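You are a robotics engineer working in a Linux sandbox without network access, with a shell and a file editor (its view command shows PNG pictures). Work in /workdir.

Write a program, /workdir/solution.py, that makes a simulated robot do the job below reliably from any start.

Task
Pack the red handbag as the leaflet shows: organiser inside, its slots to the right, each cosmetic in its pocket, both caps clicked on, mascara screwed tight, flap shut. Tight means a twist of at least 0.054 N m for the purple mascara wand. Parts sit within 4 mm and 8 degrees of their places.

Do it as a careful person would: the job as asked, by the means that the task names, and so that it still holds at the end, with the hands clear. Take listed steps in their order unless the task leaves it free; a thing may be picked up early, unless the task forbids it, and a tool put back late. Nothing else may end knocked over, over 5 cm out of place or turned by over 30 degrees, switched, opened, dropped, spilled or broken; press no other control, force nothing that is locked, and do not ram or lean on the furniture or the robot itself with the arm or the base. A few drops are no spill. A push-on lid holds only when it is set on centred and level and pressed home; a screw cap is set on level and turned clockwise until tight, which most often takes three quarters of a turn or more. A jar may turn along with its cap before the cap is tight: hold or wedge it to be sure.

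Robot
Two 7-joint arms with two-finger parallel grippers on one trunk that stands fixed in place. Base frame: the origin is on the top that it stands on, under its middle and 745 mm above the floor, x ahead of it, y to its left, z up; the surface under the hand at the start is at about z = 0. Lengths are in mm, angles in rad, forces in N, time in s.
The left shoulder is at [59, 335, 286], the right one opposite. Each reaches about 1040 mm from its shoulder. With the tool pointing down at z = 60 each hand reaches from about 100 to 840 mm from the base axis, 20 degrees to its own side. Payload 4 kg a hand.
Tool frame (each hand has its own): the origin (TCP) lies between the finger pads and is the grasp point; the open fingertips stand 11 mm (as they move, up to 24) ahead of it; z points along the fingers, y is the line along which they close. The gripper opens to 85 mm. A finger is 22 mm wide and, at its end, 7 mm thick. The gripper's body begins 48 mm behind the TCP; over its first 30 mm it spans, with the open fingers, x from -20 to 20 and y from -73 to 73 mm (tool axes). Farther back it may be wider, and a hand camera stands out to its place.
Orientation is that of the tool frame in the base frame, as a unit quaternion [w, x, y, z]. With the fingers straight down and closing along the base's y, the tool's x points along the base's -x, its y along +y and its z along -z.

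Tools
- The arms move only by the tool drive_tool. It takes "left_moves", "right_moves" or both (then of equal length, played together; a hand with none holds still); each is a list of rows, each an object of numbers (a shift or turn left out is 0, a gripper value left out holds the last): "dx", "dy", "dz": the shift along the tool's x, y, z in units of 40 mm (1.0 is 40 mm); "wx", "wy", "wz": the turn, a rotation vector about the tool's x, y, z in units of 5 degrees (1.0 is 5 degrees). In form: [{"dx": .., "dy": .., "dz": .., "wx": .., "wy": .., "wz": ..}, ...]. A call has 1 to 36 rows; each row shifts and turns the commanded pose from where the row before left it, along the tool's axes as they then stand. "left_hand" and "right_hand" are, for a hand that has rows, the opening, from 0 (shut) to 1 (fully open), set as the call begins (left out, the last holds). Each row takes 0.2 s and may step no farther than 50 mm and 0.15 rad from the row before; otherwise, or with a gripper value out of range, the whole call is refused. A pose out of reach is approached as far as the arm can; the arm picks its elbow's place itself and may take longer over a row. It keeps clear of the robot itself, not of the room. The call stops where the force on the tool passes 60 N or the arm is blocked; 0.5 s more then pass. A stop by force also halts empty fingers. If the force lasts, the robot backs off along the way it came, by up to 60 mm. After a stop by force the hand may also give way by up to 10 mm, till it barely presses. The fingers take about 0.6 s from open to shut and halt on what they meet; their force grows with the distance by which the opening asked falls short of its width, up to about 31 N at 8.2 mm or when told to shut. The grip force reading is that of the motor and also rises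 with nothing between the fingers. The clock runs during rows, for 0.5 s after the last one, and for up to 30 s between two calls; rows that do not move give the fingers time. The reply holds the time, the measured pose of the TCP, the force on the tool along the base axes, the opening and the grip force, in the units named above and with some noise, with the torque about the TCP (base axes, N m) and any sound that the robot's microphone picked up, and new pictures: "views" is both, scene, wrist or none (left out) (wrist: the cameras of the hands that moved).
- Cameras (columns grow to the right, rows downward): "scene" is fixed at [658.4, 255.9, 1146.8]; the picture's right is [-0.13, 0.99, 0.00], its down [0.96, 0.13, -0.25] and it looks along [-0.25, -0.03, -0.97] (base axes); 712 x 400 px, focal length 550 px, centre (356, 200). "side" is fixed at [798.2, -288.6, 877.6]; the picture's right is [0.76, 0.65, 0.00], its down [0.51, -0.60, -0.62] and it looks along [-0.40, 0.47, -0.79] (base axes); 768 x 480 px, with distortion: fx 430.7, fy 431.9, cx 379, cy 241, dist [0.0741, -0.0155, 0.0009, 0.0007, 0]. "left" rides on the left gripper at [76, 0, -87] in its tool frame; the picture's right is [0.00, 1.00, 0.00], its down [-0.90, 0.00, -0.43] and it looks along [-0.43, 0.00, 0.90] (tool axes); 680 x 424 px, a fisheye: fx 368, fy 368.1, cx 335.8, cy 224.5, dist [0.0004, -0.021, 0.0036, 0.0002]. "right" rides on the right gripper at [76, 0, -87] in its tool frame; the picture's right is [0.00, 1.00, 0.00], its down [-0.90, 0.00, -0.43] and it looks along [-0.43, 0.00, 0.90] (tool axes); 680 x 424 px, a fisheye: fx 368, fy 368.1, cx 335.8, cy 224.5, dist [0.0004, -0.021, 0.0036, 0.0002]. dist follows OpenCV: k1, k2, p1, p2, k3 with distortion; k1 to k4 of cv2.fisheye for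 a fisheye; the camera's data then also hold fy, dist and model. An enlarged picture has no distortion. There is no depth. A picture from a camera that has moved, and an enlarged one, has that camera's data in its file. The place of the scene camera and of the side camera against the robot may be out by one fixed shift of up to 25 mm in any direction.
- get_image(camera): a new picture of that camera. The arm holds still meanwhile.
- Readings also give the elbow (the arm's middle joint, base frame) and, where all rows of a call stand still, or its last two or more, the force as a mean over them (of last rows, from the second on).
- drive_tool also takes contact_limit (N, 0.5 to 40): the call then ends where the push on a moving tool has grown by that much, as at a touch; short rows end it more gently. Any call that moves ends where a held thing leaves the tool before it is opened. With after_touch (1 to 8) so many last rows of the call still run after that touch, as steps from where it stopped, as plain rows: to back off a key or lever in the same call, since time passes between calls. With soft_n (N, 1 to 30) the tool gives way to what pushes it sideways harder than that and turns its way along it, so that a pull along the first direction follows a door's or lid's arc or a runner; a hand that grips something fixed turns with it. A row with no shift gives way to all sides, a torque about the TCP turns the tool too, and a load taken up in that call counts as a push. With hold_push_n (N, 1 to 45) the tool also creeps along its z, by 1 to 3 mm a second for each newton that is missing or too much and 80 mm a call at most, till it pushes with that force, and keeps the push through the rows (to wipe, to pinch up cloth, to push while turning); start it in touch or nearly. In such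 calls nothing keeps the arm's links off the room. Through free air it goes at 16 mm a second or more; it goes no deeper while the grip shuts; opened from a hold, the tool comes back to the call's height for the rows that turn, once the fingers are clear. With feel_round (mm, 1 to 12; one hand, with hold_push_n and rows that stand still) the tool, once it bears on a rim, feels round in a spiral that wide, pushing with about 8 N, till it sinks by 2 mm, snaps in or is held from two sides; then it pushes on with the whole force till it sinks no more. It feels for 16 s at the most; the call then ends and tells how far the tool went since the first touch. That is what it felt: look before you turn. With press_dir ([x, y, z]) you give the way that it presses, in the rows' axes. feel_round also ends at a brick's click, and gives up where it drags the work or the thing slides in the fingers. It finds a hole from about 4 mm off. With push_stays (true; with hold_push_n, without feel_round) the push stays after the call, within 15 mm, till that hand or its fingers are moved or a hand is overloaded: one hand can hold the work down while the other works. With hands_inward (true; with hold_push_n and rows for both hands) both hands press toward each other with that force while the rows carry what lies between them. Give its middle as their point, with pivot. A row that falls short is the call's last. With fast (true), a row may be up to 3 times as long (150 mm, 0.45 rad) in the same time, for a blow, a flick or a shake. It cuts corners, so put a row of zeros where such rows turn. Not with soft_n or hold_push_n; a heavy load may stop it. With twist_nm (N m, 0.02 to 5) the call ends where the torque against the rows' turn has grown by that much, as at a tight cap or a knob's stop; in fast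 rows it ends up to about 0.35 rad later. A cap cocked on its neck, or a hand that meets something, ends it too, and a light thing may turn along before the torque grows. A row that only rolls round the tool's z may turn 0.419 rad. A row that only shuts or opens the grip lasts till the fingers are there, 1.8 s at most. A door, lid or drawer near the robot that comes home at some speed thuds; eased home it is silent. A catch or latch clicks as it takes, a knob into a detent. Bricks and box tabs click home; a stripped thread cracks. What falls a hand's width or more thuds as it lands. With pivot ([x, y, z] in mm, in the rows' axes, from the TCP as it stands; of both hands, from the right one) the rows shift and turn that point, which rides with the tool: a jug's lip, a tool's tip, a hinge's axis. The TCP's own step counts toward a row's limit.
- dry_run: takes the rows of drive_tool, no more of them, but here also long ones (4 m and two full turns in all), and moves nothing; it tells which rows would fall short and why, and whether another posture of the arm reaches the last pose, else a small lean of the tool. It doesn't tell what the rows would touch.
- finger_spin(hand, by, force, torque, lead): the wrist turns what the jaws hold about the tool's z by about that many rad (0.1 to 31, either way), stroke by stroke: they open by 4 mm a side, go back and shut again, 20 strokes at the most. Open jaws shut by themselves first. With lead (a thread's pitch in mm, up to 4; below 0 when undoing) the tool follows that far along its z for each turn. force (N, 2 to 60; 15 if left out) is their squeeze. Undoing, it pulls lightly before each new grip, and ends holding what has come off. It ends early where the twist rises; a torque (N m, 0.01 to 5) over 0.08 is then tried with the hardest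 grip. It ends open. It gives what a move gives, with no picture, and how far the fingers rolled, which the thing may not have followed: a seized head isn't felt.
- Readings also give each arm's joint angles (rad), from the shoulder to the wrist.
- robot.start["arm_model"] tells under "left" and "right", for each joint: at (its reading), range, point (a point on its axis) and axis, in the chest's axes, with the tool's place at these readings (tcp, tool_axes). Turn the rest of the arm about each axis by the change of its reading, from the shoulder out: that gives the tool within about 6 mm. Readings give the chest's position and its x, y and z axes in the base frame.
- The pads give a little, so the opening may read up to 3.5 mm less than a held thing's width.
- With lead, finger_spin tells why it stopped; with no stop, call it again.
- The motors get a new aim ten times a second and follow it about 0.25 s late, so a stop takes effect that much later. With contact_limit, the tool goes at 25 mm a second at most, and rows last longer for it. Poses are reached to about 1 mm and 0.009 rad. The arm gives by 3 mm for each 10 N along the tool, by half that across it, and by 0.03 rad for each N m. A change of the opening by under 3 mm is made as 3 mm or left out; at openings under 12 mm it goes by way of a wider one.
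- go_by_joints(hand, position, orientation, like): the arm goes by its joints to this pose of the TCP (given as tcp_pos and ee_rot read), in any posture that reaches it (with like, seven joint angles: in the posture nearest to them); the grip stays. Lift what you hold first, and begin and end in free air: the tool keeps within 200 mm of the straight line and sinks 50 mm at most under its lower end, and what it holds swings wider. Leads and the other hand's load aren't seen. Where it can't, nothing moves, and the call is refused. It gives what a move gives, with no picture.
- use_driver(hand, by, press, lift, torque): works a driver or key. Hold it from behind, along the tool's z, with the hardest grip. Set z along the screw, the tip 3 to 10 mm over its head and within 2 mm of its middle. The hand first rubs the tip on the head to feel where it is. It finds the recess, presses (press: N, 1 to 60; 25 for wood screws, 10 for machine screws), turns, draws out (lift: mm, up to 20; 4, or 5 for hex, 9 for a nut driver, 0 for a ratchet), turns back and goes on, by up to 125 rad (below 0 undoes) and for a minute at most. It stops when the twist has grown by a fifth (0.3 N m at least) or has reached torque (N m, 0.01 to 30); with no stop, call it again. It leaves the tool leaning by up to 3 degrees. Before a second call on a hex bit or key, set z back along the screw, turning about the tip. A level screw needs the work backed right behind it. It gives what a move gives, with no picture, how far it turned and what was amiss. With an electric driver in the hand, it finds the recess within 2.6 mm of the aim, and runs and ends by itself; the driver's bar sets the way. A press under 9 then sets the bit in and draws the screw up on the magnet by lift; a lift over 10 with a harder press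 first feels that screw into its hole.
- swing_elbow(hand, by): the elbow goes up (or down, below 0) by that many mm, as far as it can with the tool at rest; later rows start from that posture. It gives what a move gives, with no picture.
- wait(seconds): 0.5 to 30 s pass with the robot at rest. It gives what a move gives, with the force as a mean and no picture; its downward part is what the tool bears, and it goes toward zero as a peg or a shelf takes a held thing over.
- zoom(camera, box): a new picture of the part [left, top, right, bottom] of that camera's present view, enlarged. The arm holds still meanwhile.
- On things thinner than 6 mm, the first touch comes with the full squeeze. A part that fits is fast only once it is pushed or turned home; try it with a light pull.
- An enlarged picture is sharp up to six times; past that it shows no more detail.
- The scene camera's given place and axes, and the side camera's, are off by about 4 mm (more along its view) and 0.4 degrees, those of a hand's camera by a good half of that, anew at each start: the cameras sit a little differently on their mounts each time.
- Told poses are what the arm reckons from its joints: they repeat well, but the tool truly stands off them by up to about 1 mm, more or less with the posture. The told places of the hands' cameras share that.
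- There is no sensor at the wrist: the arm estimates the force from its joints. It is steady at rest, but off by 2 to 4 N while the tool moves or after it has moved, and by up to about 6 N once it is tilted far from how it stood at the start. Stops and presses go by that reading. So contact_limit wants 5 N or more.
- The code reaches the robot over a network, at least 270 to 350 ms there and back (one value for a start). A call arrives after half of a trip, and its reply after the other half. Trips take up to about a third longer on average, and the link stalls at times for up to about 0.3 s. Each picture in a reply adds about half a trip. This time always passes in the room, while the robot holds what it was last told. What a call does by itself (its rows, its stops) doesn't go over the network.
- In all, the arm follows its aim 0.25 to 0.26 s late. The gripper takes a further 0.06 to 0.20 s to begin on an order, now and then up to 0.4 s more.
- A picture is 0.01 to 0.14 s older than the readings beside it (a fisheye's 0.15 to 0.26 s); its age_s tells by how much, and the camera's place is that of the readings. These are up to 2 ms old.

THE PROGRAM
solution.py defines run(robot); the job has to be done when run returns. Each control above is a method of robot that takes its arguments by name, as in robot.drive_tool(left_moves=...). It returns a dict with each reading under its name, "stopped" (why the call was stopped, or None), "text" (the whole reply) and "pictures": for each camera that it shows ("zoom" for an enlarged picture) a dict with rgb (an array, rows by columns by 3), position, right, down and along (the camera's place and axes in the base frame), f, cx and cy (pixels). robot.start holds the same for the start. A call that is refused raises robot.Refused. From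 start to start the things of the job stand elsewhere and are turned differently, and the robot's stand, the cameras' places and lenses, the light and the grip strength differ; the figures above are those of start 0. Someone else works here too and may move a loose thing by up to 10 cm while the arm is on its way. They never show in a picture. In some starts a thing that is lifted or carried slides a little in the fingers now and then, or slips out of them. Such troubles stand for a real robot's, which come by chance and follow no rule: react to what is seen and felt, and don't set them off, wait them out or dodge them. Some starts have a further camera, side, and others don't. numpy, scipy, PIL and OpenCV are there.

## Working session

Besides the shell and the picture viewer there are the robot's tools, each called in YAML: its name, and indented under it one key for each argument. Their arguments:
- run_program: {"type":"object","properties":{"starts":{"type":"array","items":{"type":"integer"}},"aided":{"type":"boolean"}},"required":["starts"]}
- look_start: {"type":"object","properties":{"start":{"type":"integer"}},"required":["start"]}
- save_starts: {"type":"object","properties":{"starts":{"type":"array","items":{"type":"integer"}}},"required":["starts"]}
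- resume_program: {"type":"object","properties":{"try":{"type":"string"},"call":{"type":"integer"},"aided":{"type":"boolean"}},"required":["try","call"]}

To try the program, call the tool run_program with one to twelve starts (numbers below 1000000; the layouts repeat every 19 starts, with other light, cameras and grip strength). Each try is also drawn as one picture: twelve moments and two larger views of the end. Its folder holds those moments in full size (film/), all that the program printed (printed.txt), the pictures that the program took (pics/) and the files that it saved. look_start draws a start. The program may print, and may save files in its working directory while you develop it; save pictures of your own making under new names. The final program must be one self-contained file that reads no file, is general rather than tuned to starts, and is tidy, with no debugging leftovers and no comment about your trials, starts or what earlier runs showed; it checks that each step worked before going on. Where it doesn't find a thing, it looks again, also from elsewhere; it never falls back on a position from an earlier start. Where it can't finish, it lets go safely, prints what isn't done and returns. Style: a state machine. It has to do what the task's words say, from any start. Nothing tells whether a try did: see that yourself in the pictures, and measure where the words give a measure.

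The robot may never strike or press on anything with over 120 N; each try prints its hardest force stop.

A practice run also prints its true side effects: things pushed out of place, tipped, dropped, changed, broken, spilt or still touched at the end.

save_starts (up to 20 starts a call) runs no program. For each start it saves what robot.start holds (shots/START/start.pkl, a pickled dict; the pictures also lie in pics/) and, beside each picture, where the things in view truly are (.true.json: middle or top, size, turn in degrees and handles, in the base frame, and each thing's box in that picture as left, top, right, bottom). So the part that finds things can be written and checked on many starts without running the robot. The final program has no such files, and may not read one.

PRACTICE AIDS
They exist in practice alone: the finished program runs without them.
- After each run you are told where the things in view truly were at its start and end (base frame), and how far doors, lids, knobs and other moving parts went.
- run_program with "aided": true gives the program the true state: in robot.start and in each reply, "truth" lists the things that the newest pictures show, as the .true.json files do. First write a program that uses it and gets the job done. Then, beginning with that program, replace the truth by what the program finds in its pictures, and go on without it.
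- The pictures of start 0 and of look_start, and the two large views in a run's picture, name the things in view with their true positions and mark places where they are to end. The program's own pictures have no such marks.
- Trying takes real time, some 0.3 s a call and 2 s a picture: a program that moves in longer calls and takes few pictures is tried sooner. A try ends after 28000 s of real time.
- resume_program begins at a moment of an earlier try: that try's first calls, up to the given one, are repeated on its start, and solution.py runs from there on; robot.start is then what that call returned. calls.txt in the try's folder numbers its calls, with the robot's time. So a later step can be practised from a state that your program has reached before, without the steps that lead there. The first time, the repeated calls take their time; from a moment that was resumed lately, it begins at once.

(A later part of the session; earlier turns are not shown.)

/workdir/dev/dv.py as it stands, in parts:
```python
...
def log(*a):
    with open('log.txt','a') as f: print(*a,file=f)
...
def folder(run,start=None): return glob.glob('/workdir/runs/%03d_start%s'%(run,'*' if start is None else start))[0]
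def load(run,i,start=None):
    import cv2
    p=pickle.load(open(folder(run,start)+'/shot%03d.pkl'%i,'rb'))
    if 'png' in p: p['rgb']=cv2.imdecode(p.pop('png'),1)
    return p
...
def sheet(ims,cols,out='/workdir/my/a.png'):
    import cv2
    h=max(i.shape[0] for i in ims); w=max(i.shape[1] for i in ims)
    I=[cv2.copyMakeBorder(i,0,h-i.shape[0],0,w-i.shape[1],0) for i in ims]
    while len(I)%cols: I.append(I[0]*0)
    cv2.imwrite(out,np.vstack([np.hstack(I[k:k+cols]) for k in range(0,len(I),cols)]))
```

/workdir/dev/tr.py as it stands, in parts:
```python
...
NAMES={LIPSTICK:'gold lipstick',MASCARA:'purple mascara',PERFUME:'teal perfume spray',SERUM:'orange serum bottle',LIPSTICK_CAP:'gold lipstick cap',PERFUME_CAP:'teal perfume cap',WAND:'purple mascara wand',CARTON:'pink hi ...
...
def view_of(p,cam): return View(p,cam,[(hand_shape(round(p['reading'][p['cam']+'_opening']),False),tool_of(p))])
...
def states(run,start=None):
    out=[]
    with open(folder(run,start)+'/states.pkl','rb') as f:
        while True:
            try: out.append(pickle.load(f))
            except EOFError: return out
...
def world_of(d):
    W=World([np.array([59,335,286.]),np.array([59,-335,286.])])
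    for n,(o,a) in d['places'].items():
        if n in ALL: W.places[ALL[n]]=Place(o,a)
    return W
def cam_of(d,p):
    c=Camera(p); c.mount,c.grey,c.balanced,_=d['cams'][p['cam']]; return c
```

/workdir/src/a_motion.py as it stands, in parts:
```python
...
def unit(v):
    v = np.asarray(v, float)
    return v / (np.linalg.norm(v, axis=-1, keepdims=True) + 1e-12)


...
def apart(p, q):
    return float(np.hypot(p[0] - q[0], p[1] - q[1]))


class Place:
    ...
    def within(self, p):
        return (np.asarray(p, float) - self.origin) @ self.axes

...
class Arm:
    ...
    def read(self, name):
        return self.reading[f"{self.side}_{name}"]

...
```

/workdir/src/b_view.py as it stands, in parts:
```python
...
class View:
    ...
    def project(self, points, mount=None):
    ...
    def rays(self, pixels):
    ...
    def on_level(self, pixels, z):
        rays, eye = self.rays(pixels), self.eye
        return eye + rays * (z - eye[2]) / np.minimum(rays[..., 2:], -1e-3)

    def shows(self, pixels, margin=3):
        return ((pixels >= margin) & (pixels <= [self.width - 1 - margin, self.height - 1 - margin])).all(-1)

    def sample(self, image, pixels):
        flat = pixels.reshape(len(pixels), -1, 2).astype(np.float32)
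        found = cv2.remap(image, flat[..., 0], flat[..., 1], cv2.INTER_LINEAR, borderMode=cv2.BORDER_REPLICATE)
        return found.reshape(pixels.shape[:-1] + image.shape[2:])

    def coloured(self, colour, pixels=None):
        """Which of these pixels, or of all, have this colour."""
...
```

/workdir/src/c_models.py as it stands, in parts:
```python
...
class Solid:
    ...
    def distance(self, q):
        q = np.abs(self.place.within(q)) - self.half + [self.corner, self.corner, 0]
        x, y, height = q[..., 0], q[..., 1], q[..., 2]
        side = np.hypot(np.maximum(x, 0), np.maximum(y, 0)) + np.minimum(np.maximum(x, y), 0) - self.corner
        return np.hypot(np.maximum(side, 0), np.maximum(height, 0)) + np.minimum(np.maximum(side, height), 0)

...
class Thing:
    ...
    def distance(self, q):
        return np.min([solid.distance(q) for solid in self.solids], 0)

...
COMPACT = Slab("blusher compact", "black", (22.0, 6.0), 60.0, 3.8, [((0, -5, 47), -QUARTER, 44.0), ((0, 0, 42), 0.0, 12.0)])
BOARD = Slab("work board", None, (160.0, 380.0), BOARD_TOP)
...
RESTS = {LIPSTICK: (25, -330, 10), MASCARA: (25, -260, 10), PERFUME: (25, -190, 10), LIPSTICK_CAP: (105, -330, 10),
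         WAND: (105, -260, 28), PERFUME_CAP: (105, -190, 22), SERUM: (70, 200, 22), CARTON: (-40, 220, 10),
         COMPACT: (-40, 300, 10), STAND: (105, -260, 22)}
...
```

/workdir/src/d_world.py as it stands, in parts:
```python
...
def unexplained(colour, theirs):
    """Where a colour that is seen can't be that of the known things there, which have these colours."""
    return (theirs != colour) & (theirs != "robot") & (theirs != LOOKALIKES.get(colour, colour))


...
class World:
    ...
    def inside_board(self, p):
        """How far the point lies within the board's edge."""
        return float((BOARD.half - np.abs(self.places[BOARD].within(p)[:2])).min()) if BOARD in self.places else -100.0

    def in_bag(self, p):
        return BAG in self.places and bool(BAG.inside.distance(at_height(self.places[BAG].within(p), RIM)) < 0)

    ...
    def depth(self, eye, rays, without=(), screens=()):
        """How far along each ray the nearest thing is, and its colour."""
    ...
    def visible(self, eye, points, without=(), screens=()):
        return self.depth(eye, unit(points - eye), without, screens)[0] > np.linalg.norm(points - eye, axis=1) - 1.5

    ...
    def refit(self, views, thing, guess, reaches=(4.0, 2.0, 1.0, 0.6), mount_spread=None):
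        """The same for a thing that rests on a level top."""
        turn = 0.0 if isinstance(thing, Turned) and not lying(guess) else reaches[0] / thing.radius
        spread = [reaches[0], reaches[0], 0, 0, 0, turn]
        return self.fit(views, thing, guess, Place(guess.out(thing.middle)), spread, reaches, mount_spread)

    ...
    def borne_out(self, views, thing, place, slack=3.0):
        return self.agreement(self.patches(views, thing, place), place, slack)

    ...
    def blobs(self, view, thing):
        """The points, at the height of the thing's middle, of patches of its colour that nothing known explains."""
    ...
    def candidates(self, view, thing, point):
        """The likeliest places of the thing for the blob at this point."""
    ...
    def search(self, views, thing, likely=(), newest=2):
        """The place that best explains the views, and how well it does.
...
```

View /workdir/my/a.png

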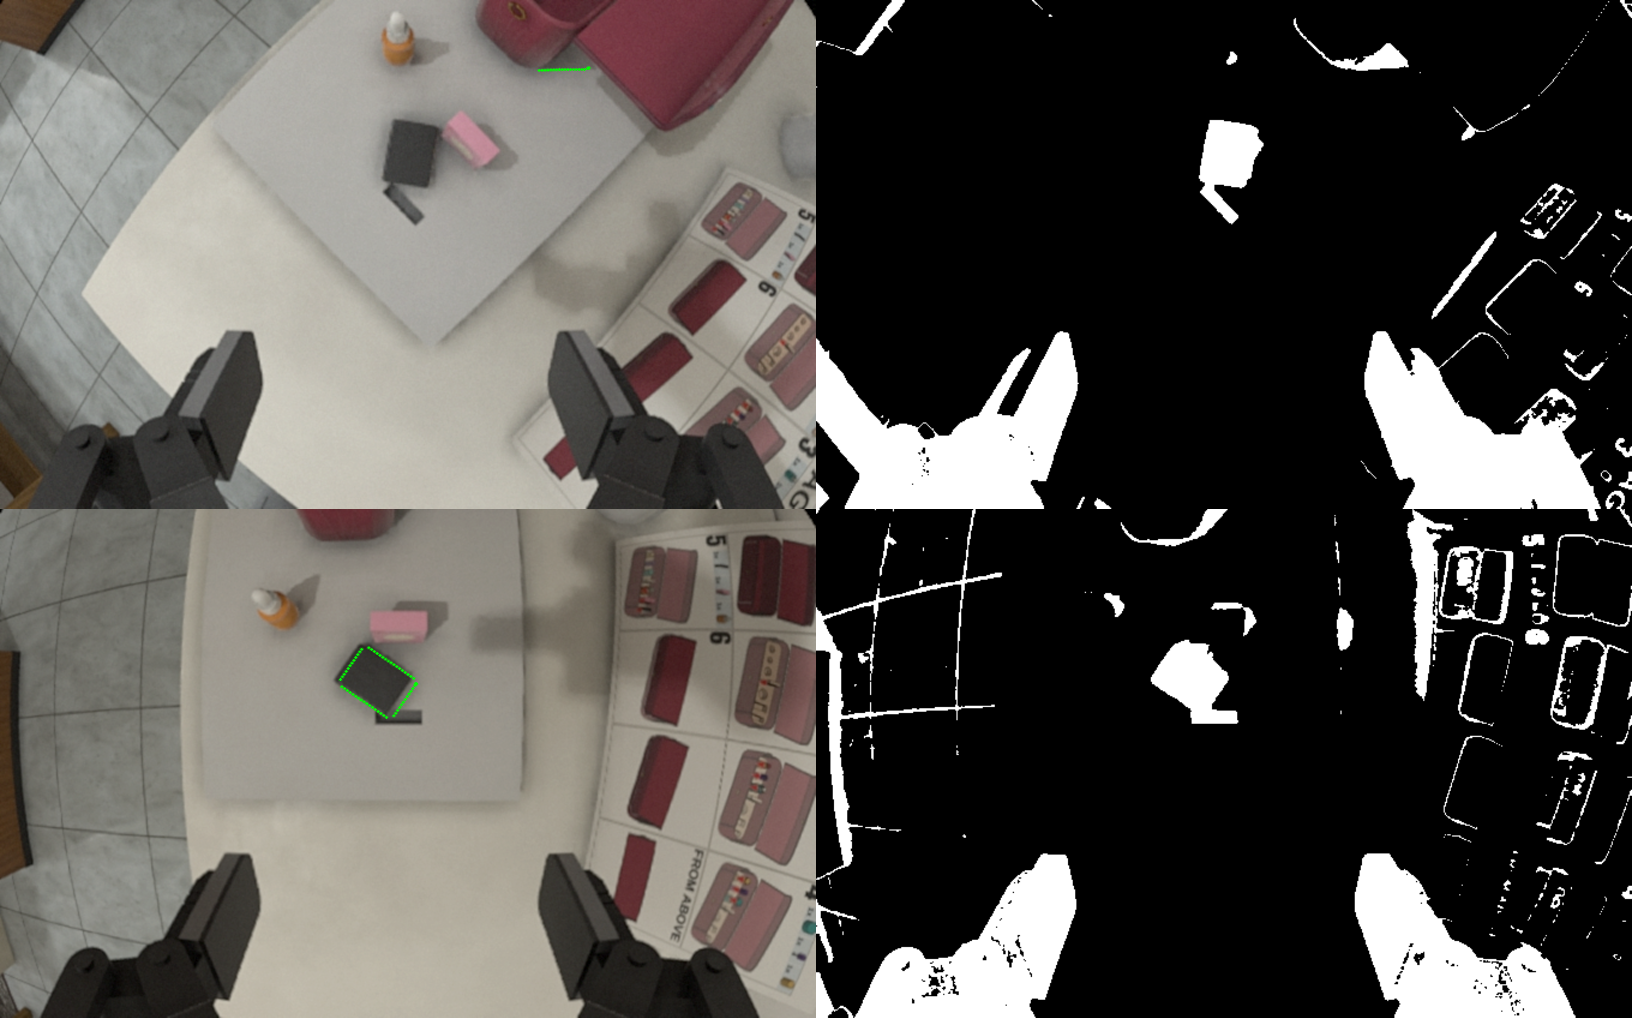

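```bash
cd /workdir && ls -d runs/*/shot000.pkl | cut -d/ -f2 | cut -d_ -f1 | uniq -c | tr '\n' ' '; cat > /tmp/dark.py <<'E'
exec(open('/workdir/dev/tr.py').read())
import re
rows=[];bl=[]
for fo in sorted(glob.glob('/workdir/runs/0[4-6]*/states.pkl')):
    run,st=map(int,re.findall(r'(\d+)_start(\d+)',fo)[0])
    if run not in (49,55,61,67,63,64,65): continue
    S=states(run,st); L=open(folder(run,st)+'/log.txt').read()
    for call,k,cam in re.findall(r'#(\d+) shot (\d+) (\w+)',L):
        if cam not in('left','right'): continue
        prev=[s for s in S if s['call']<=int(call)]
        if not prev or not prev[-1]['calibrated']: continue
        p=load(run,int(k),st)
        t=[t for t in p['truth'] or [] if t['name']==NAMES[COMPACT]]
        if not t: continue
        t=t[0]; d=prev[-1]; W=world_of(d); v=view_of(p,cam_of(d,p))
        if not v.camera.balanced: continue
        c=np.array(t['centre'],float)
        val=(v.rgb/v.camera.grey).max(-1)
        px=v.project(c+np.random.default_rng(0).uniform(-1,1,(40,3))*5); 
        if v.shows(px).all() and not W.in_bag(c) and c[2]<60 and W.visible(v.eye,c[None],[COMPACT],v.screens)[0]:
            rows.append((run,st,int(k),p.get('model')=='fisheye',t['tilt'],c[2],float(np.median(v.sample(val,px[:,None])))))
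        if p.get('model')=='fisheye':
            m=cv2.morphologyEx(v.coloured('black').astype(np.uint8),cv2.MORPH_CLOSE,np.ones((3,3))); n,lab,stt,_=cv2.connectedComponentsWithStats(m)
            for j in np.flatnonzero(stt[1:,4]>=100)+1:
                pix=np.argwhere(lab==j)[::1+stt[j,4]//400,::-1].astype(float)
                new=unexplained('black',W.depth(v.eye,v.rays(pix),[COMPACT],v.screens)[1])
                if new.mean()>.3:
                    pt=v.on_level(pix[new].mean(0),30.)
                    if W.inside_board(pt)>-60: 
                        x=v.sample(val,pix[new][:,None])
                        bl.append((run,st,int(k),apart(pt,c),stt[j,4]*new.mean(),np.percentile(x,25),np.median(x),W.in_bag(v.on_level(pix[new].mean(0),63.)),*W.places[BOARD].within(pt)[:2]))
pickle.dump((rows,bl),open('/tmp/dark.pkl','wb'))
E
time python3 /tmp/dark.py; python3 - <<'E'
import pickle,numpy as np
np.set_printoptions(precision=2,suppress=True,linewidth=200)
rows,bl=pickle.load(open('/tmp/dark.pkl','rb')); R=np.array(rows,float); B=np.array(bl,float)
for name,m in (('lying flat',(R[:,4]>80)&(R[:,5]<32)),('other',~((R[:,4]>80)&(R[:,5]<32)))):
    for fe in (1,0):
        x=R[m&(R[:,3]==fe),6]
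        if len(x): print(name,'fisheye',fe,len(x),np.percentile(x,[0,5,50,90,95,100]))
true=B[:,3]<25
print('true blobs',true.sum(),'p25',np.percentile(B[true,5],[0,50,90,95,99,100]),'med',np.percentile(B[true,6],[0,50,90,95,99,100]))
f=(B[:,3]>60)&(B[:,7]==0)&(B[:,4]>250)
print('false blobs',f.sum(),'p25',np.percentile(B[f,5],[0,5,10,25,50,90]),'med',np.percentile(B[f,6],[0,5,10,25,50,90]))
print(B[f][np.argsort(B[f,5])][::max(1,f.sum()//40)])
E
```

```text
      1 003       1 004       1 006       1 007       1 008       1 009       1 010       1 011       1 012       1 013       1 014       1 015       1 017       1 018       1 019       1 020       1 021       1 022       1 023       1 024       1 025      12 026       1 027       1 028       1 029       6 030       3 031       6 032       6 034       6 036      10 037       1 038       8 041       1 042       1 043       1 044      12 045      12 046      12 047       6 048       6 049      12 053       6 055       6 056       1 058       1 059       8 060       8 061       1 063      10 064       4 065       6 067 lying flat fisheye 1 34 [0.22 0.23 0.37 0.64 1.01 1.12]
lying flat fisheye 0 46 [0.21 0.22 0.34 0.78 1.1  1.21]
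other fisheye 1 96 [0.17 0.18 0.29 0.46 0.5  0.84]
other fisheye 0 61 [0.16 0.2  0.29 0.35 0.37 1.52]
true blobs 185 p25 [0.12 0.23 0.36 0.4  0.44 0.45] med [0.13 0.25 0.41 0.46 0.49 0.51]
false blobs 871 p25 [0.17 0.25 0.28 0.34 0.4  0.49] med [0.21 0.35 0.38 0.42 0.47 0.53]
[[   67.       5.      22.     489.53   284.       0.17     0.32     0.      27.26  -191.15]
 [   61.     174.      61.     126.29   272.       0.21     0.31     0.     -40.69   218.61]
 [   67.       5.      24.     488.65   330.       0.25     0.39     0.      27.33  -190.24]
 [   55.       3.      58.     496.32   315.       0.26     0.41     0.      26.73  -191.61]
 [   61.     172.      80.     203.46   252.       0.28     0.39     0.     -36.26   298.6 ]
 [   49.      96.      79.     205.     348.       0.3      0.35     0.     -41.13   297.31]
 [   61.     175.      88.     205.19   258.       0.3      0.38     0.     -43.27   297.35]
 [   55.      96.      59.      60.97   380.       0.31     0.4      0.     -41.02   298.68]
 [   49.      96.      66.     130.74   592.       0.32     0.42     0.     -41.49   218.99]
 [   61.     174.      84.     127.69   307.       0.33     0.41     0.     -36.35   220.96]
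 [   61.     168.      24.     693.12  2606.       0.34     0.4      0.     -44.06  -394.42]
 [   55.      96.      65.      98.74   353.       0.35     0.43     0.     -38.04   300.15]
 [   61.     168.      94.      95.49   627.       0.36     0.43     0.     -42.98   203.23]
 [   49.     109.     135.     202.81   318.       0.36     0.44     0.     -38.52   296.88]
 [   61.     175.      94.     130.91   358.       0.37     0.46     0.     -41.32   219.62]
 [   61.     168.      33.      95.8    501.       0.38     0.44     0.     -44.13   202.95]
 [   55.      96.      78.     131.85   359.       0.38     0.45     0.     -40.93   221.02]
 [   67.      10.      22.     653.11  1003.       0.38     0.43     0.      90.22  -383.74]
 [   49.     109.      81.     368.37   272.       0.39     0.46     0.     100.59  -256.87]
 [   61.     168.      32.     212.67  1472.43     0.39     0.48     0.      44.95   104.05]
 [   61.     175.      91.     365.86   257.       0.4      0.46     0.     101.41  -255.07]
 [   55.     132.      27.     566.83   266.       0.4      0.46     0.      18.2   -265.45]
 [   61.     173.      13.     430.15  2423.45     0.41     0.46     0.     -16.14  -129.01]
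 [   55.       3.      58.     599.99   258.       0.41     0.47     0.      91.04  -285.23]
 [   49.     105.      24.     432.66  1934.34     0.42     0.48     0.     -19.18  -133.57]
 [   61.     169.      10.     397.28 12033.52     0.42     0.49     0.     -95.13   -93.47]
 [   49.     109.     129.     130.94   275.       0.43     0.46     0.      -3.26   230.47]
 [   49.     105.      36.     459.18  3000.       0.43     0.51     0.    -145.76  -149.24]
 [   55.       4.      56.     680.91  1274.       0.44     0.47     0.       7.49  -379.91]
 [   61.     168.      20.     450.57  2966.       0.44     0.48     0.    -165.38  -134.3 ]
 [   55.       4.       9.     485.1    770.       0.45     0.51     0.     -21.78  -185.46]
 [   49.     109.     110.     226.55  1449.29     0.46     0.49     0.      23.49  -125.85]
 [   61.     168.      80.     253.89   267.       0.47     0.5      0.     165.57   150.73]
 [   61.     175.      82.     196.08  2556.       0.47     0.5      0.    -158.92    -0.36]
 [   49.     109.      98.     123.32   297.       0.48     0.5      0.       3.32   223.43]
 [   49.     109.     124.     354.97   282.       0.48     0.51     0.     118.6   -238.11]
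 [   49.     109.     131.     224.45   882.86     0.48     0.52     0.      24.45  -123.7 ]
 [   61.     168.      52.     678.63   498.       0.49     0.52     0.     -34.92  -379.91]
 [   49.     109.     137.     175.97   607.       0.5      0.51     0.    -162.38   125.76]
 [   49.       4.       9.     498.54  1216.       0.51     0.53     0.    -161.26  -184.31]
 [   55.     109.      63.     455.93  4437.19     0.52     0.53     0.    -120.39  -149.65]
 [   55.     109.      69.     423.66  2327.46     0.54     0.55     0.    -106.87  -119.2 ]]
real	1m40.854s
user	1m27.744s
sys	0m2.149s
```

```bash
cd /workdir && cat > /tmp/fp.py <<'E'
exec(open('/workdir/dev/tr.py').read())
import re
out=[]; half=int(sys.argv[2]); n=0
for fo in sorted(glob.glob('/workdir/runs/0[4-6]*/states.pkl')):
    run,st=map(int,re.findall(r'(\d+)_start(\d+)',fo)[0])
    if run not in (49,55,61,67): continue
    S=states(run,st); L=open(folder(run,st)+'/log.txt').read()
    for call,k,cam in re.findall(r'#(\d+) shot (\d+) (\w+)',L):
        if cam not in('left','right'): continue
        prev=[s for s in S if s['call']<=int(call)]
        if run==67: prev=[s for s in S if s['call']>=int(call) and s['state']=='rec'][:1] if prev and prev[-1]['calibrated'] else []
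        if not prev or not prev[-1]['calibrated']: continue
        p=load(run,int(k),st)
        if p.get('model')!='fisheye': continue
        t=[t for t in p['truth'] or [] if t['name']==NAMES[COMPACT]]
        d=prev[-1]; W=world_of(d); v=view_of(p,cam_of(d,p))
        if not v.camera.balanced or 'blusher compact' in d['packed']: continue
        c=np.array(t[0]['centre'],float) if t else np.array([9e3,0,0])
        home=apart(c,W.places[BOARD].out(RESTS[COMPACT]))<12 and c[2]>38
        if home and d['thing']!='blusher compact' and int(k)%3: continue
        n+=1
        if n%2!=half: continue
        if not home: W.places.pop(COMPACT,None)
        res=[]
        for point in W.blobs(v,COMPACT):
            b=(None,0)
            for place in W.candidates(v,COMPACT,point):
                place,share=W.refit([v],COMPACT,place,(4+COMPACT.radius/30,2.5,1.2))
                sc=.75*W.borne_out([v],COMPACT,place)+.25*share-max(0.,-W.inside_board(place.origin)-150)/800
                b=max(b,(place,sc),key=lambda e:e[1])
            if b[0]: m=b[0].out(COMPACT.middle); res.append((round(b[1],2),round(apart(m,c)),W.places[BOARD].within(m).round().tolist()))
        out.append((run,st,int(k),home,d['thing']=='blusher compact',t and t[0]['tilt'],res))
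pickle.dump(out,open('/tmp/fp_%s%d.pkl'%(sys.argv[1],half),'wb'))
E
cat > /tmp/fp2.py <<'E'
import pickle,sys
O=sorted(sum((pickle.load(open('/tmp/fp_%s%d.pkl'%(sys.argv[1],h),'rb')) for h in (0,1)),[]))
print(len(O),'views; with false>0.55:',sum(any(s>.55 and d>35 for s,d,_ in o[-1]) for o in O))
for o in O:
    f=[(s,p) for s,d,p in o[-1] if s>.55 and d>35]; t=[(s,d) for s,d,p in o[-1] if d<=35]
    if (not o[3] and o[4]) or f: print(o[:3],'home' if o[3] else 'tilt %s'%o[5],'true',t,'false',f)
E
(python3 /tmp/fp.py a 0 & python3 /tmp/fp.py a 1; wait); python3 /tmp/fp2.py a
```

```text
155 views; with false>0.55: 45
(49, 3, 12) home true [] false [(np.float64(0.65), [21.0, -156.0, 52.0])]
(49, 3, 74) tilt 90 true [(np.float64(0.61), 24)] false [(np.float64(0.64), [-41.0, 190.0, 52.0])]
(49, 3, 75) tilt 90 true [(np.float64(0.9), 0)] false []
(49, 3, 78) tilt 90 true [(np.float64(0.96), 1)] false []
(49, 3, 81) tilt 90 true [(np.float64(0.95), 1)] false []
(49, 3, 84) tilt 90 true [(np.float64(0.93), 1)] false []
(49, 3, 87) tilt 90 true [(np.float64(0.94), 1)] false []
(49, 3, 90) tilt 90 true [(np.float64(0.97), 1)] false []
(49, 3, 93) tilt 90 true [(np.float64(0.93), 1)] false []
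(49, 4, 66) home true [] false [(np.float64(0.6), [-40.0, 190.0, 52.0]), (np.float64(0.66), [27.0, -153.0, 44.0])]
(49, 4, 79) tilt 90 true [(np.float64(0.49), 30)] false [(np.float64(0.56), [-40.0, 189.0, 52.0])]
(49, 4, 80) tilt 90 true [(np.float64(0.83), 1)] false [(np.float64(0.75), [-48.0, 204.0, 52.0])]
(49, 4, 83) tilt 90 true [(np.float64(0.51), 26)] false [(np.float64(0.68), [-50.0, 198.0, 52.0])]
(49, 4, 84) tilt 90 true [(np.float64(0.87), 2)] false []
(49, 4, 87) tilt 90 true [(np.float64(0.89), 2)] false [(np.float64(0.66), [-51.0, 96.0, 52.0])]
(49, 4, 90) tilt 90 true [(np.float64(0.42), 31)] false []
(49, 4, 91) tilt 90 true [(np.float64(0.79), 1)] false []
(49, 4, 92) tilt 90 true [(np.float64(0.47), 35)] false []
(49, 4, 93) tilt 90 true [(np.float64(0.86), 2)] false []
(49, 4, 96) tilt 90 true [(np.float64(0.89), 2)] false []
(49, 4, 99) tilt 90 true [(np.float64(0.36), 30)] false []
(49, 4, 100) tilt 90 true [(np.float64(0.83), 1)] false []
(49, 96, 12) home true [] false [(np.float64(0.65), [-46.0, 187.0, 52.0]), (np.float64(0.62), [29.0, -154.0, 44.0])]
(49, 96, 54) tilt 90 true [] false [(np.float64(0.66), [-42.0, 189.0, 52.0])]
(49, 96, 55) tilt 90 true [(np.float64(0.91), 2)] false []
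(49, 103, 43) tilt 90 true [] false [(np.float64(0.63), [20.0, -155.0, 44.0])]
(49, 103, 44) tilt 90 true [(np.float64(0.19), 9)] false []
(49, 103, 47) tilt 90 true [(np.float64(0.31), 9), (np.float64(0.41), 10)] false []
(49, 103, 50) tilt 90 true [(np.float64(0.29), 7)] false []
(49, 109, 33) home true [(np.float64(0.82), 12)] false [(np.float64(0.66), [-40.0, 189.0, 52.0])]
(49, 109, 63) tilt 90 true [] false [(np.float64(0.61), [-49.0, 187.0, 52.0])]
(49, 109, 64) tilt 90 true [] false [(np.float64(0.57), [98.0, -241.0, 52.0])]
(49, 109, 68) tilt 90 true [] false []
(55, 3, 12) home true [] false [(np.float64(0.65), [30.0, -153.0, 44.0])]
(55, 3, 57) home true [] false [(np.float64(0.64), [-40.0, 191.0, 52.0])]
(55, 3, 70) tilt 90 true [(np.float64(0.76), 8)] false []
(55, 3, 71) tilt 90 true [(np.float64(0.52), 8)] false []
(55, 4, 68) tilt 90 true [(np.float64(0.44), 30)] false [(np.float64(0.56), [-41.0, 189.0, 52.0])]
(55, 4, 69) tilt 90 true [(np.float64(0.8), 1)] false [(np.float64(0.68), [-47.0, 203.0, 52.0])]
(55, 96, 30) home true [] false [(np.float64(0.6), [-43.0, 189.0, 52.0]), (np.float64(0.61), [-47.0, -171.0, 44.0])]
(55, 96, 58) tilt 90 true [] false []
(55, 96, 59) tilt 90 true [] false []
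(55, 96, 65) tilt 90 true [(np.float64(0.95), 2)] false [(np.float64(0.56), [100.0, -276.0, 28.0]), (np.float64(0.64), [-35.0, 300.0, 52.0])]
(55, 109, 33) home true [(np.float64(0.84), 12)] false [(np.float64(0.66), [-41.0, 189.0, 52.0])]
(55, 113, 78) tilt 90 true [] false []
(55, 113, 79) tilt 90 true [(np.float64(0.92), 1)] false [(np.float64(0.89), [-53.0, 101.0, 52.0])]
(55, 132, 87) tilt 18 true [] false [(np.float64(0.63), [25.0, -153.0, 52.0])]
(55, 132, 88) tilt 18 true [(np.float64(0.44), 2)] false []
(55, 132, 91) tilt 18 true [(np.float64(0.42), 16)] false []
(55, 132, 92) tilt 18 true [(np.float64(0.5), 4)] false []
(55, 132, 95) tilt 18 true [] false [(np.float64(0.97), [237.0, 370.0, 22.0])]
(55, 132, 98) tilt 18 true [(np.float64(0.64), 2)] false [(np.float64(0.68), [-47.0, 87.0, 52.0])]
(55, 132, 99) tilt 18 true [] false []
(55, 132, 100) tilt 18 true [(np.float64(0.47), 5)] false [(np.float64(0.56), [-51.0, 96.0, 52.0])]
(55, 132, 101) tilt 18 true [] false []
(55, 132, 104) tilt 18 true [(np.float64(0.5), 12)] false []
(55, 132, 105) tilt 18 true [(np.float64(0.48), 4)] false []
(55, 132, 106) tilt 18 true [] false []
(55, 132, 107) tilt 18 true [] false []
(61, 168, 30) home true [(np.float64(0.62), 7)] false [(np.float64(0.65), [-44.0, 90.0, 52.0])]
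(61, 168, 45) home true [(np.float64(0.8), 11)] false [(np.float64(0.93), [18.0, -132.0, 28.0])]
(61, 168, 48) home true [(np.float64(0.57), 7)] false [(np.float64(0.66), [-46.0, 87.0, 52.0])]
(61, 168, 57) home true [] false [(np.float64(0.59), [-58.0, 198.0, 44.0])]
(61, 168, 69) home true [(np.float64(0.79), 16)] false [(np.float64(0.72), [29.0, -110.0, 28.0])]
(61, 168, 72) home true [(np.float64(0.59), 6)] false [(np.float64(0.63), [-45.0, 89.0, 52.0])]
(61, 168, 93) home true [(np.float64(0.77), 16)] false [(np.float64(0.97), [18.0, -131.0, 28.0])]
(61, 168, 96) home true [(np.float64(0.55), 4)] false [(np.float64(0.64), [-46.0, 81.0, 44.0])]
(61, 169, 9) home true [] false [(np.float64(0.56), [-14.0, -99.0, 52.0])]
(61, 172, 54) home true [] false [(np.float64(0.92), [128.0, 143.0, 28.0])]
(61, 173, 12) home true [] false [(np.float64(0.59), [-40.0, 190.0, 52.0])]
(61, 175, 54) tilt 90 true [(np.float64(0.47), 28)] false [(np.float64(0.62), [20.0, -154.0, 44.0])]
(61, 175, 55) tilt 90 true [(np.float64(0.38), 31)] false []
(61, 175, 56) tilt 90 true [(np.float64(0.4), 5)] false []
(61, 175, 57) tilt 90 true [] false []
(61, 175, 58) tilt 90 true [(np.float64(0.68), 4)] false []
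(61, 175, 59) tilt 90 true [] false [(np.float64(0.62), [-38.0, 190.0, 52.0])]
(61, 175, 62) tilt 90 true [(np.float64(0.49), 10)] false []
(61, 175, 65) tilt 90 true [] false [(np.float64(0.7), [-34.0, 188.0, 52.0])]
(67, 2, 10) tilt 90 true [(np.float64(0.58), 6)] false []
(67, 2, 12) tilt 90 true [(np.float64(0.67), 6)] false [(np.float64(0.56), [-280.0, 93.0, 30.0]), (np.float64(0.8), [-75.0, 206.0, 44.0])]
(67, 2, 14) tilt 90 true [] false [(np.float64(0.61), [-124.0, -361.0, 28.0])]
(67, 2, 24) tilt 90 true [] false [(np.float64(0.6), [90.0, -291.0, 52.0])]
(67, 10, 10) tilt 90 true [(np.float64(0.63), 10)] false [(np.float64(0.93), [-32.0, 75.0, 28.0])]
(67, 10, 20) tilt 90 true [] false [(np.float64(0.62), [79.0, -384.0, 22.0])]
(67, 198, 24) home true [] false [(np.float64(0.61), [-1.0, -383.0, 22.0])]
```

```bash
cd /workdir && cat > /tmp/hard.py <<'E'
exec(open('/workdir/dev/tr.py').read())
import re
ims=[]
for run,st,k in [(49,3,74),(49,4,79),(49,4,90),(49,96,54),(49,103,44),(49,103,47),(49,109,64),(55,3,71),(55,96,58),(55,113,78),(55,132,88),(55,132,95),(61,175,54),(61,175,56),(61,175,62),(67,2,12),(61,172,54),(61,168,30)]:
    S=states(run,st); L=open(folder(run,st)+'/log.txt').read(); call=int(re.search(r'#(\d+) shot %d '%k,L).group(1))
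    d=[s for s in S if s['call']<=call][-1]; p=load(run,k,st); v=view_of(p,cam_of(d,p))
    t=[t for t in p['truth'] or [] if t['name']==NAMES[COMPACT]]
    W=world_of(d); c=np.array(t[0]['centre'],float) if t else W.places[BOARD].out([0,200,22])
    if (run,st,k)==(55,132,95): c=W.places[BOARD].out([237,370,22])
    if (run,st,k)==(61,172,54): c=W.places[BOARD].out([128,143,22])
    x,y=np.clip(v.project(c),[65,65],[615,359]).astype(int); sl=np.s_[y-65:y+65,x-65:x+65]
    val=(v.rgb/v.camera.grey).max(-1); m=v.coloured('black')
    mk=np.dstack([m*120+(m&(val<.42))*135]*3).astype(np.uint8)
    im=np.hstack([cv2.resize(a[sl],None,fx=2,fy=2) for a in (p['rgb'][...,::-1].copy(),mk)]); cv2.putText(im,'%d %d %d %s'%(run,st,k,t and t[0]['centre'][2]),(3,14),0,.5,(0,255,255),1); ims.append(im)
sheet(ims,3)
E
python3 /tmp/hard.py
```

```text
(no output)
```

View /workdir/my/a.png

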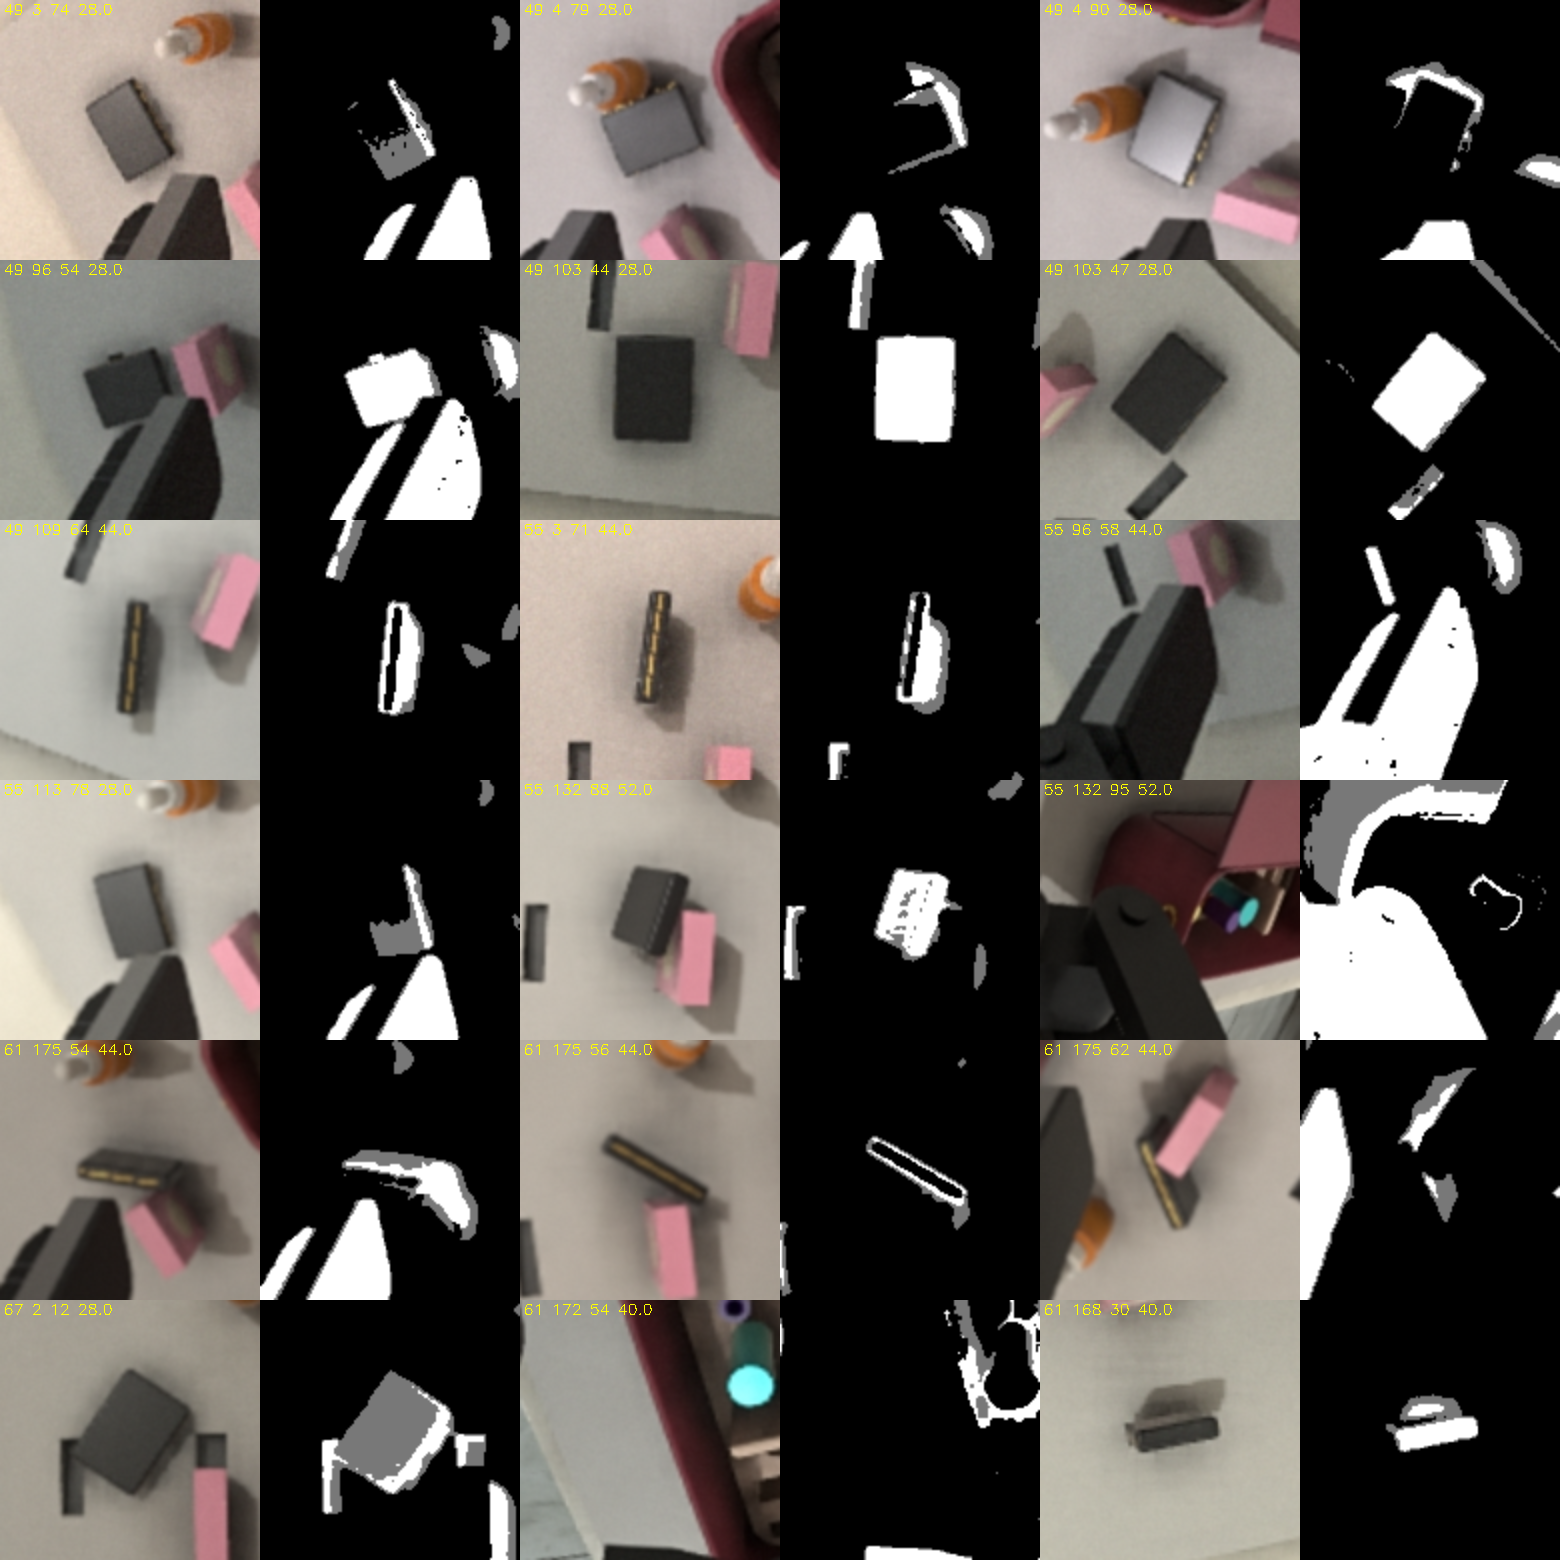

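```bash
cd /workdir && python3 - <<'E'
exec(open('/workdir/dev/tr.py').read())
import re
for run,st,k in [(49,103,44),(49,109,64)]:
    S=states(run,st); L=open(folder(run,st)+'/log.txt').read(); call=int(re.search(r'#(\d+) shot %d '%k,L).group(1))
    d=[s for s in S if s['call']<=call][-1]; p=load(run,k,st); v=view_of(p,cam_of(d,p)); W=world_of(d); W.places.pop(COMPACT,None)
    t=[t for t in p['truth'] or [] if t['name']==NAMES[COMPACT]][0]; c=np.array(t['centre'],float)
    print(d['state'],d['thing'],c,W.blobs(v,COMPACT))
    print({th.name:pl.origin.round() for th,pl in W.places.items()})
    print(W.depth(v.eye,unit(c-v.eye)[None],[COMPACT],v.screens),np.linalg.norm(c-v.eye))
    print({n:round(float(th.distance(pl.within(c[None]))[0])) for n,th,pl in [(th.name,th,pl) for th,pl in W.places.items()]})
E
```

```text
find blusher compact [260. 581.  28.] [array([262.63, 579.39,  30.  ]), array([ 49.45, 487.36,  30.  ]), array([417.88,  47.43,  30.  ]), array([344.83, 358.46,  30.  ])]
{'robot': array([0., 0., 0.]), 'work board': array([335., 310.,   0.]), 'lipstick': array([339., 212.,  35.]), 'perfume': array([343., 277.,  35.]), 'lipstick cap': array([339., 212.,  69.]), 'mascara wand': array([341., 244.,  49.]), 'perfume cap': array([343., 277.,  95.]), 'serum': array([419., 504.,  22.]), 'highlighter carton': array([311., 532.,  10.]), 'wand stand': array([421.,  43.,  22.]), 'leaflet': array([335., 310.,   0.]), 'organiser': array([346., 308.,  28.]), 'mascara': array([341., 244.,  35.]), 'handbag': array([346., 309.,   0.])}
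(array([421.78]), array([None], dtype=object)) 415.7239822241913
{'robot': 264, 'work board': 6, 'lipstick': 368, 'perfume': 304, 'lipstick cap': 370, 'mascara wand': 344, 'perfume cap': 311, 'serum': 162, 'highlighter carton': 49, 'wand stand': 540, 'leaflet': 5, 'organiser': 172, 'mascara': 338, 'handbag': 163}
find blusher compact [283. 585.  44.] [array([ 81.91, 391.04,  30.  ]), array([279.33, 577.5 ,  30.  ]), array([113.38, 504.  ,  30.  ]), array([461.04,  71.47,  30.  ])]
{'robot': array([0., 0., 0.]), 'work board': array([365., 330.,   0.]), 'mascara': array([374., 265.,  35.]), 'lipstick cap': array([374., 233.,  69.]), 'serum': array([439., 529.,  22.]), 'highlighter carton': array([329., 551.,  10.]), 'wand stand': array([466.,  68.,  22.]), 'leaflet': array([365., 331.,   0.]), 'organiser': array([376., 329.,  28.]), 'perfume': array([375., 298.,  35.]), 'lipstick': array([374., 233.,  35.]), 'perfume cap': array([375., 298.,  95.]), 'mascara wand': array([374., 265.,  49.]), 'handbag': array([376., 329.,   0.])}
(array([335.27]), array([None], dtype=object)) 400.134495380023
{'robot': 282, 'work board': 22, 'mascara': 325, 'lipstick cap': 355, 'serum': 152, 'highlighter carton': 35, 'wand stand': 527, 'leaflet': -8, 'organiser': 159, 'perfume': 290, 'lipstick': 354, 'perfume cap': 295, 'mascara wand': 329, 'handbag': 150}
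```

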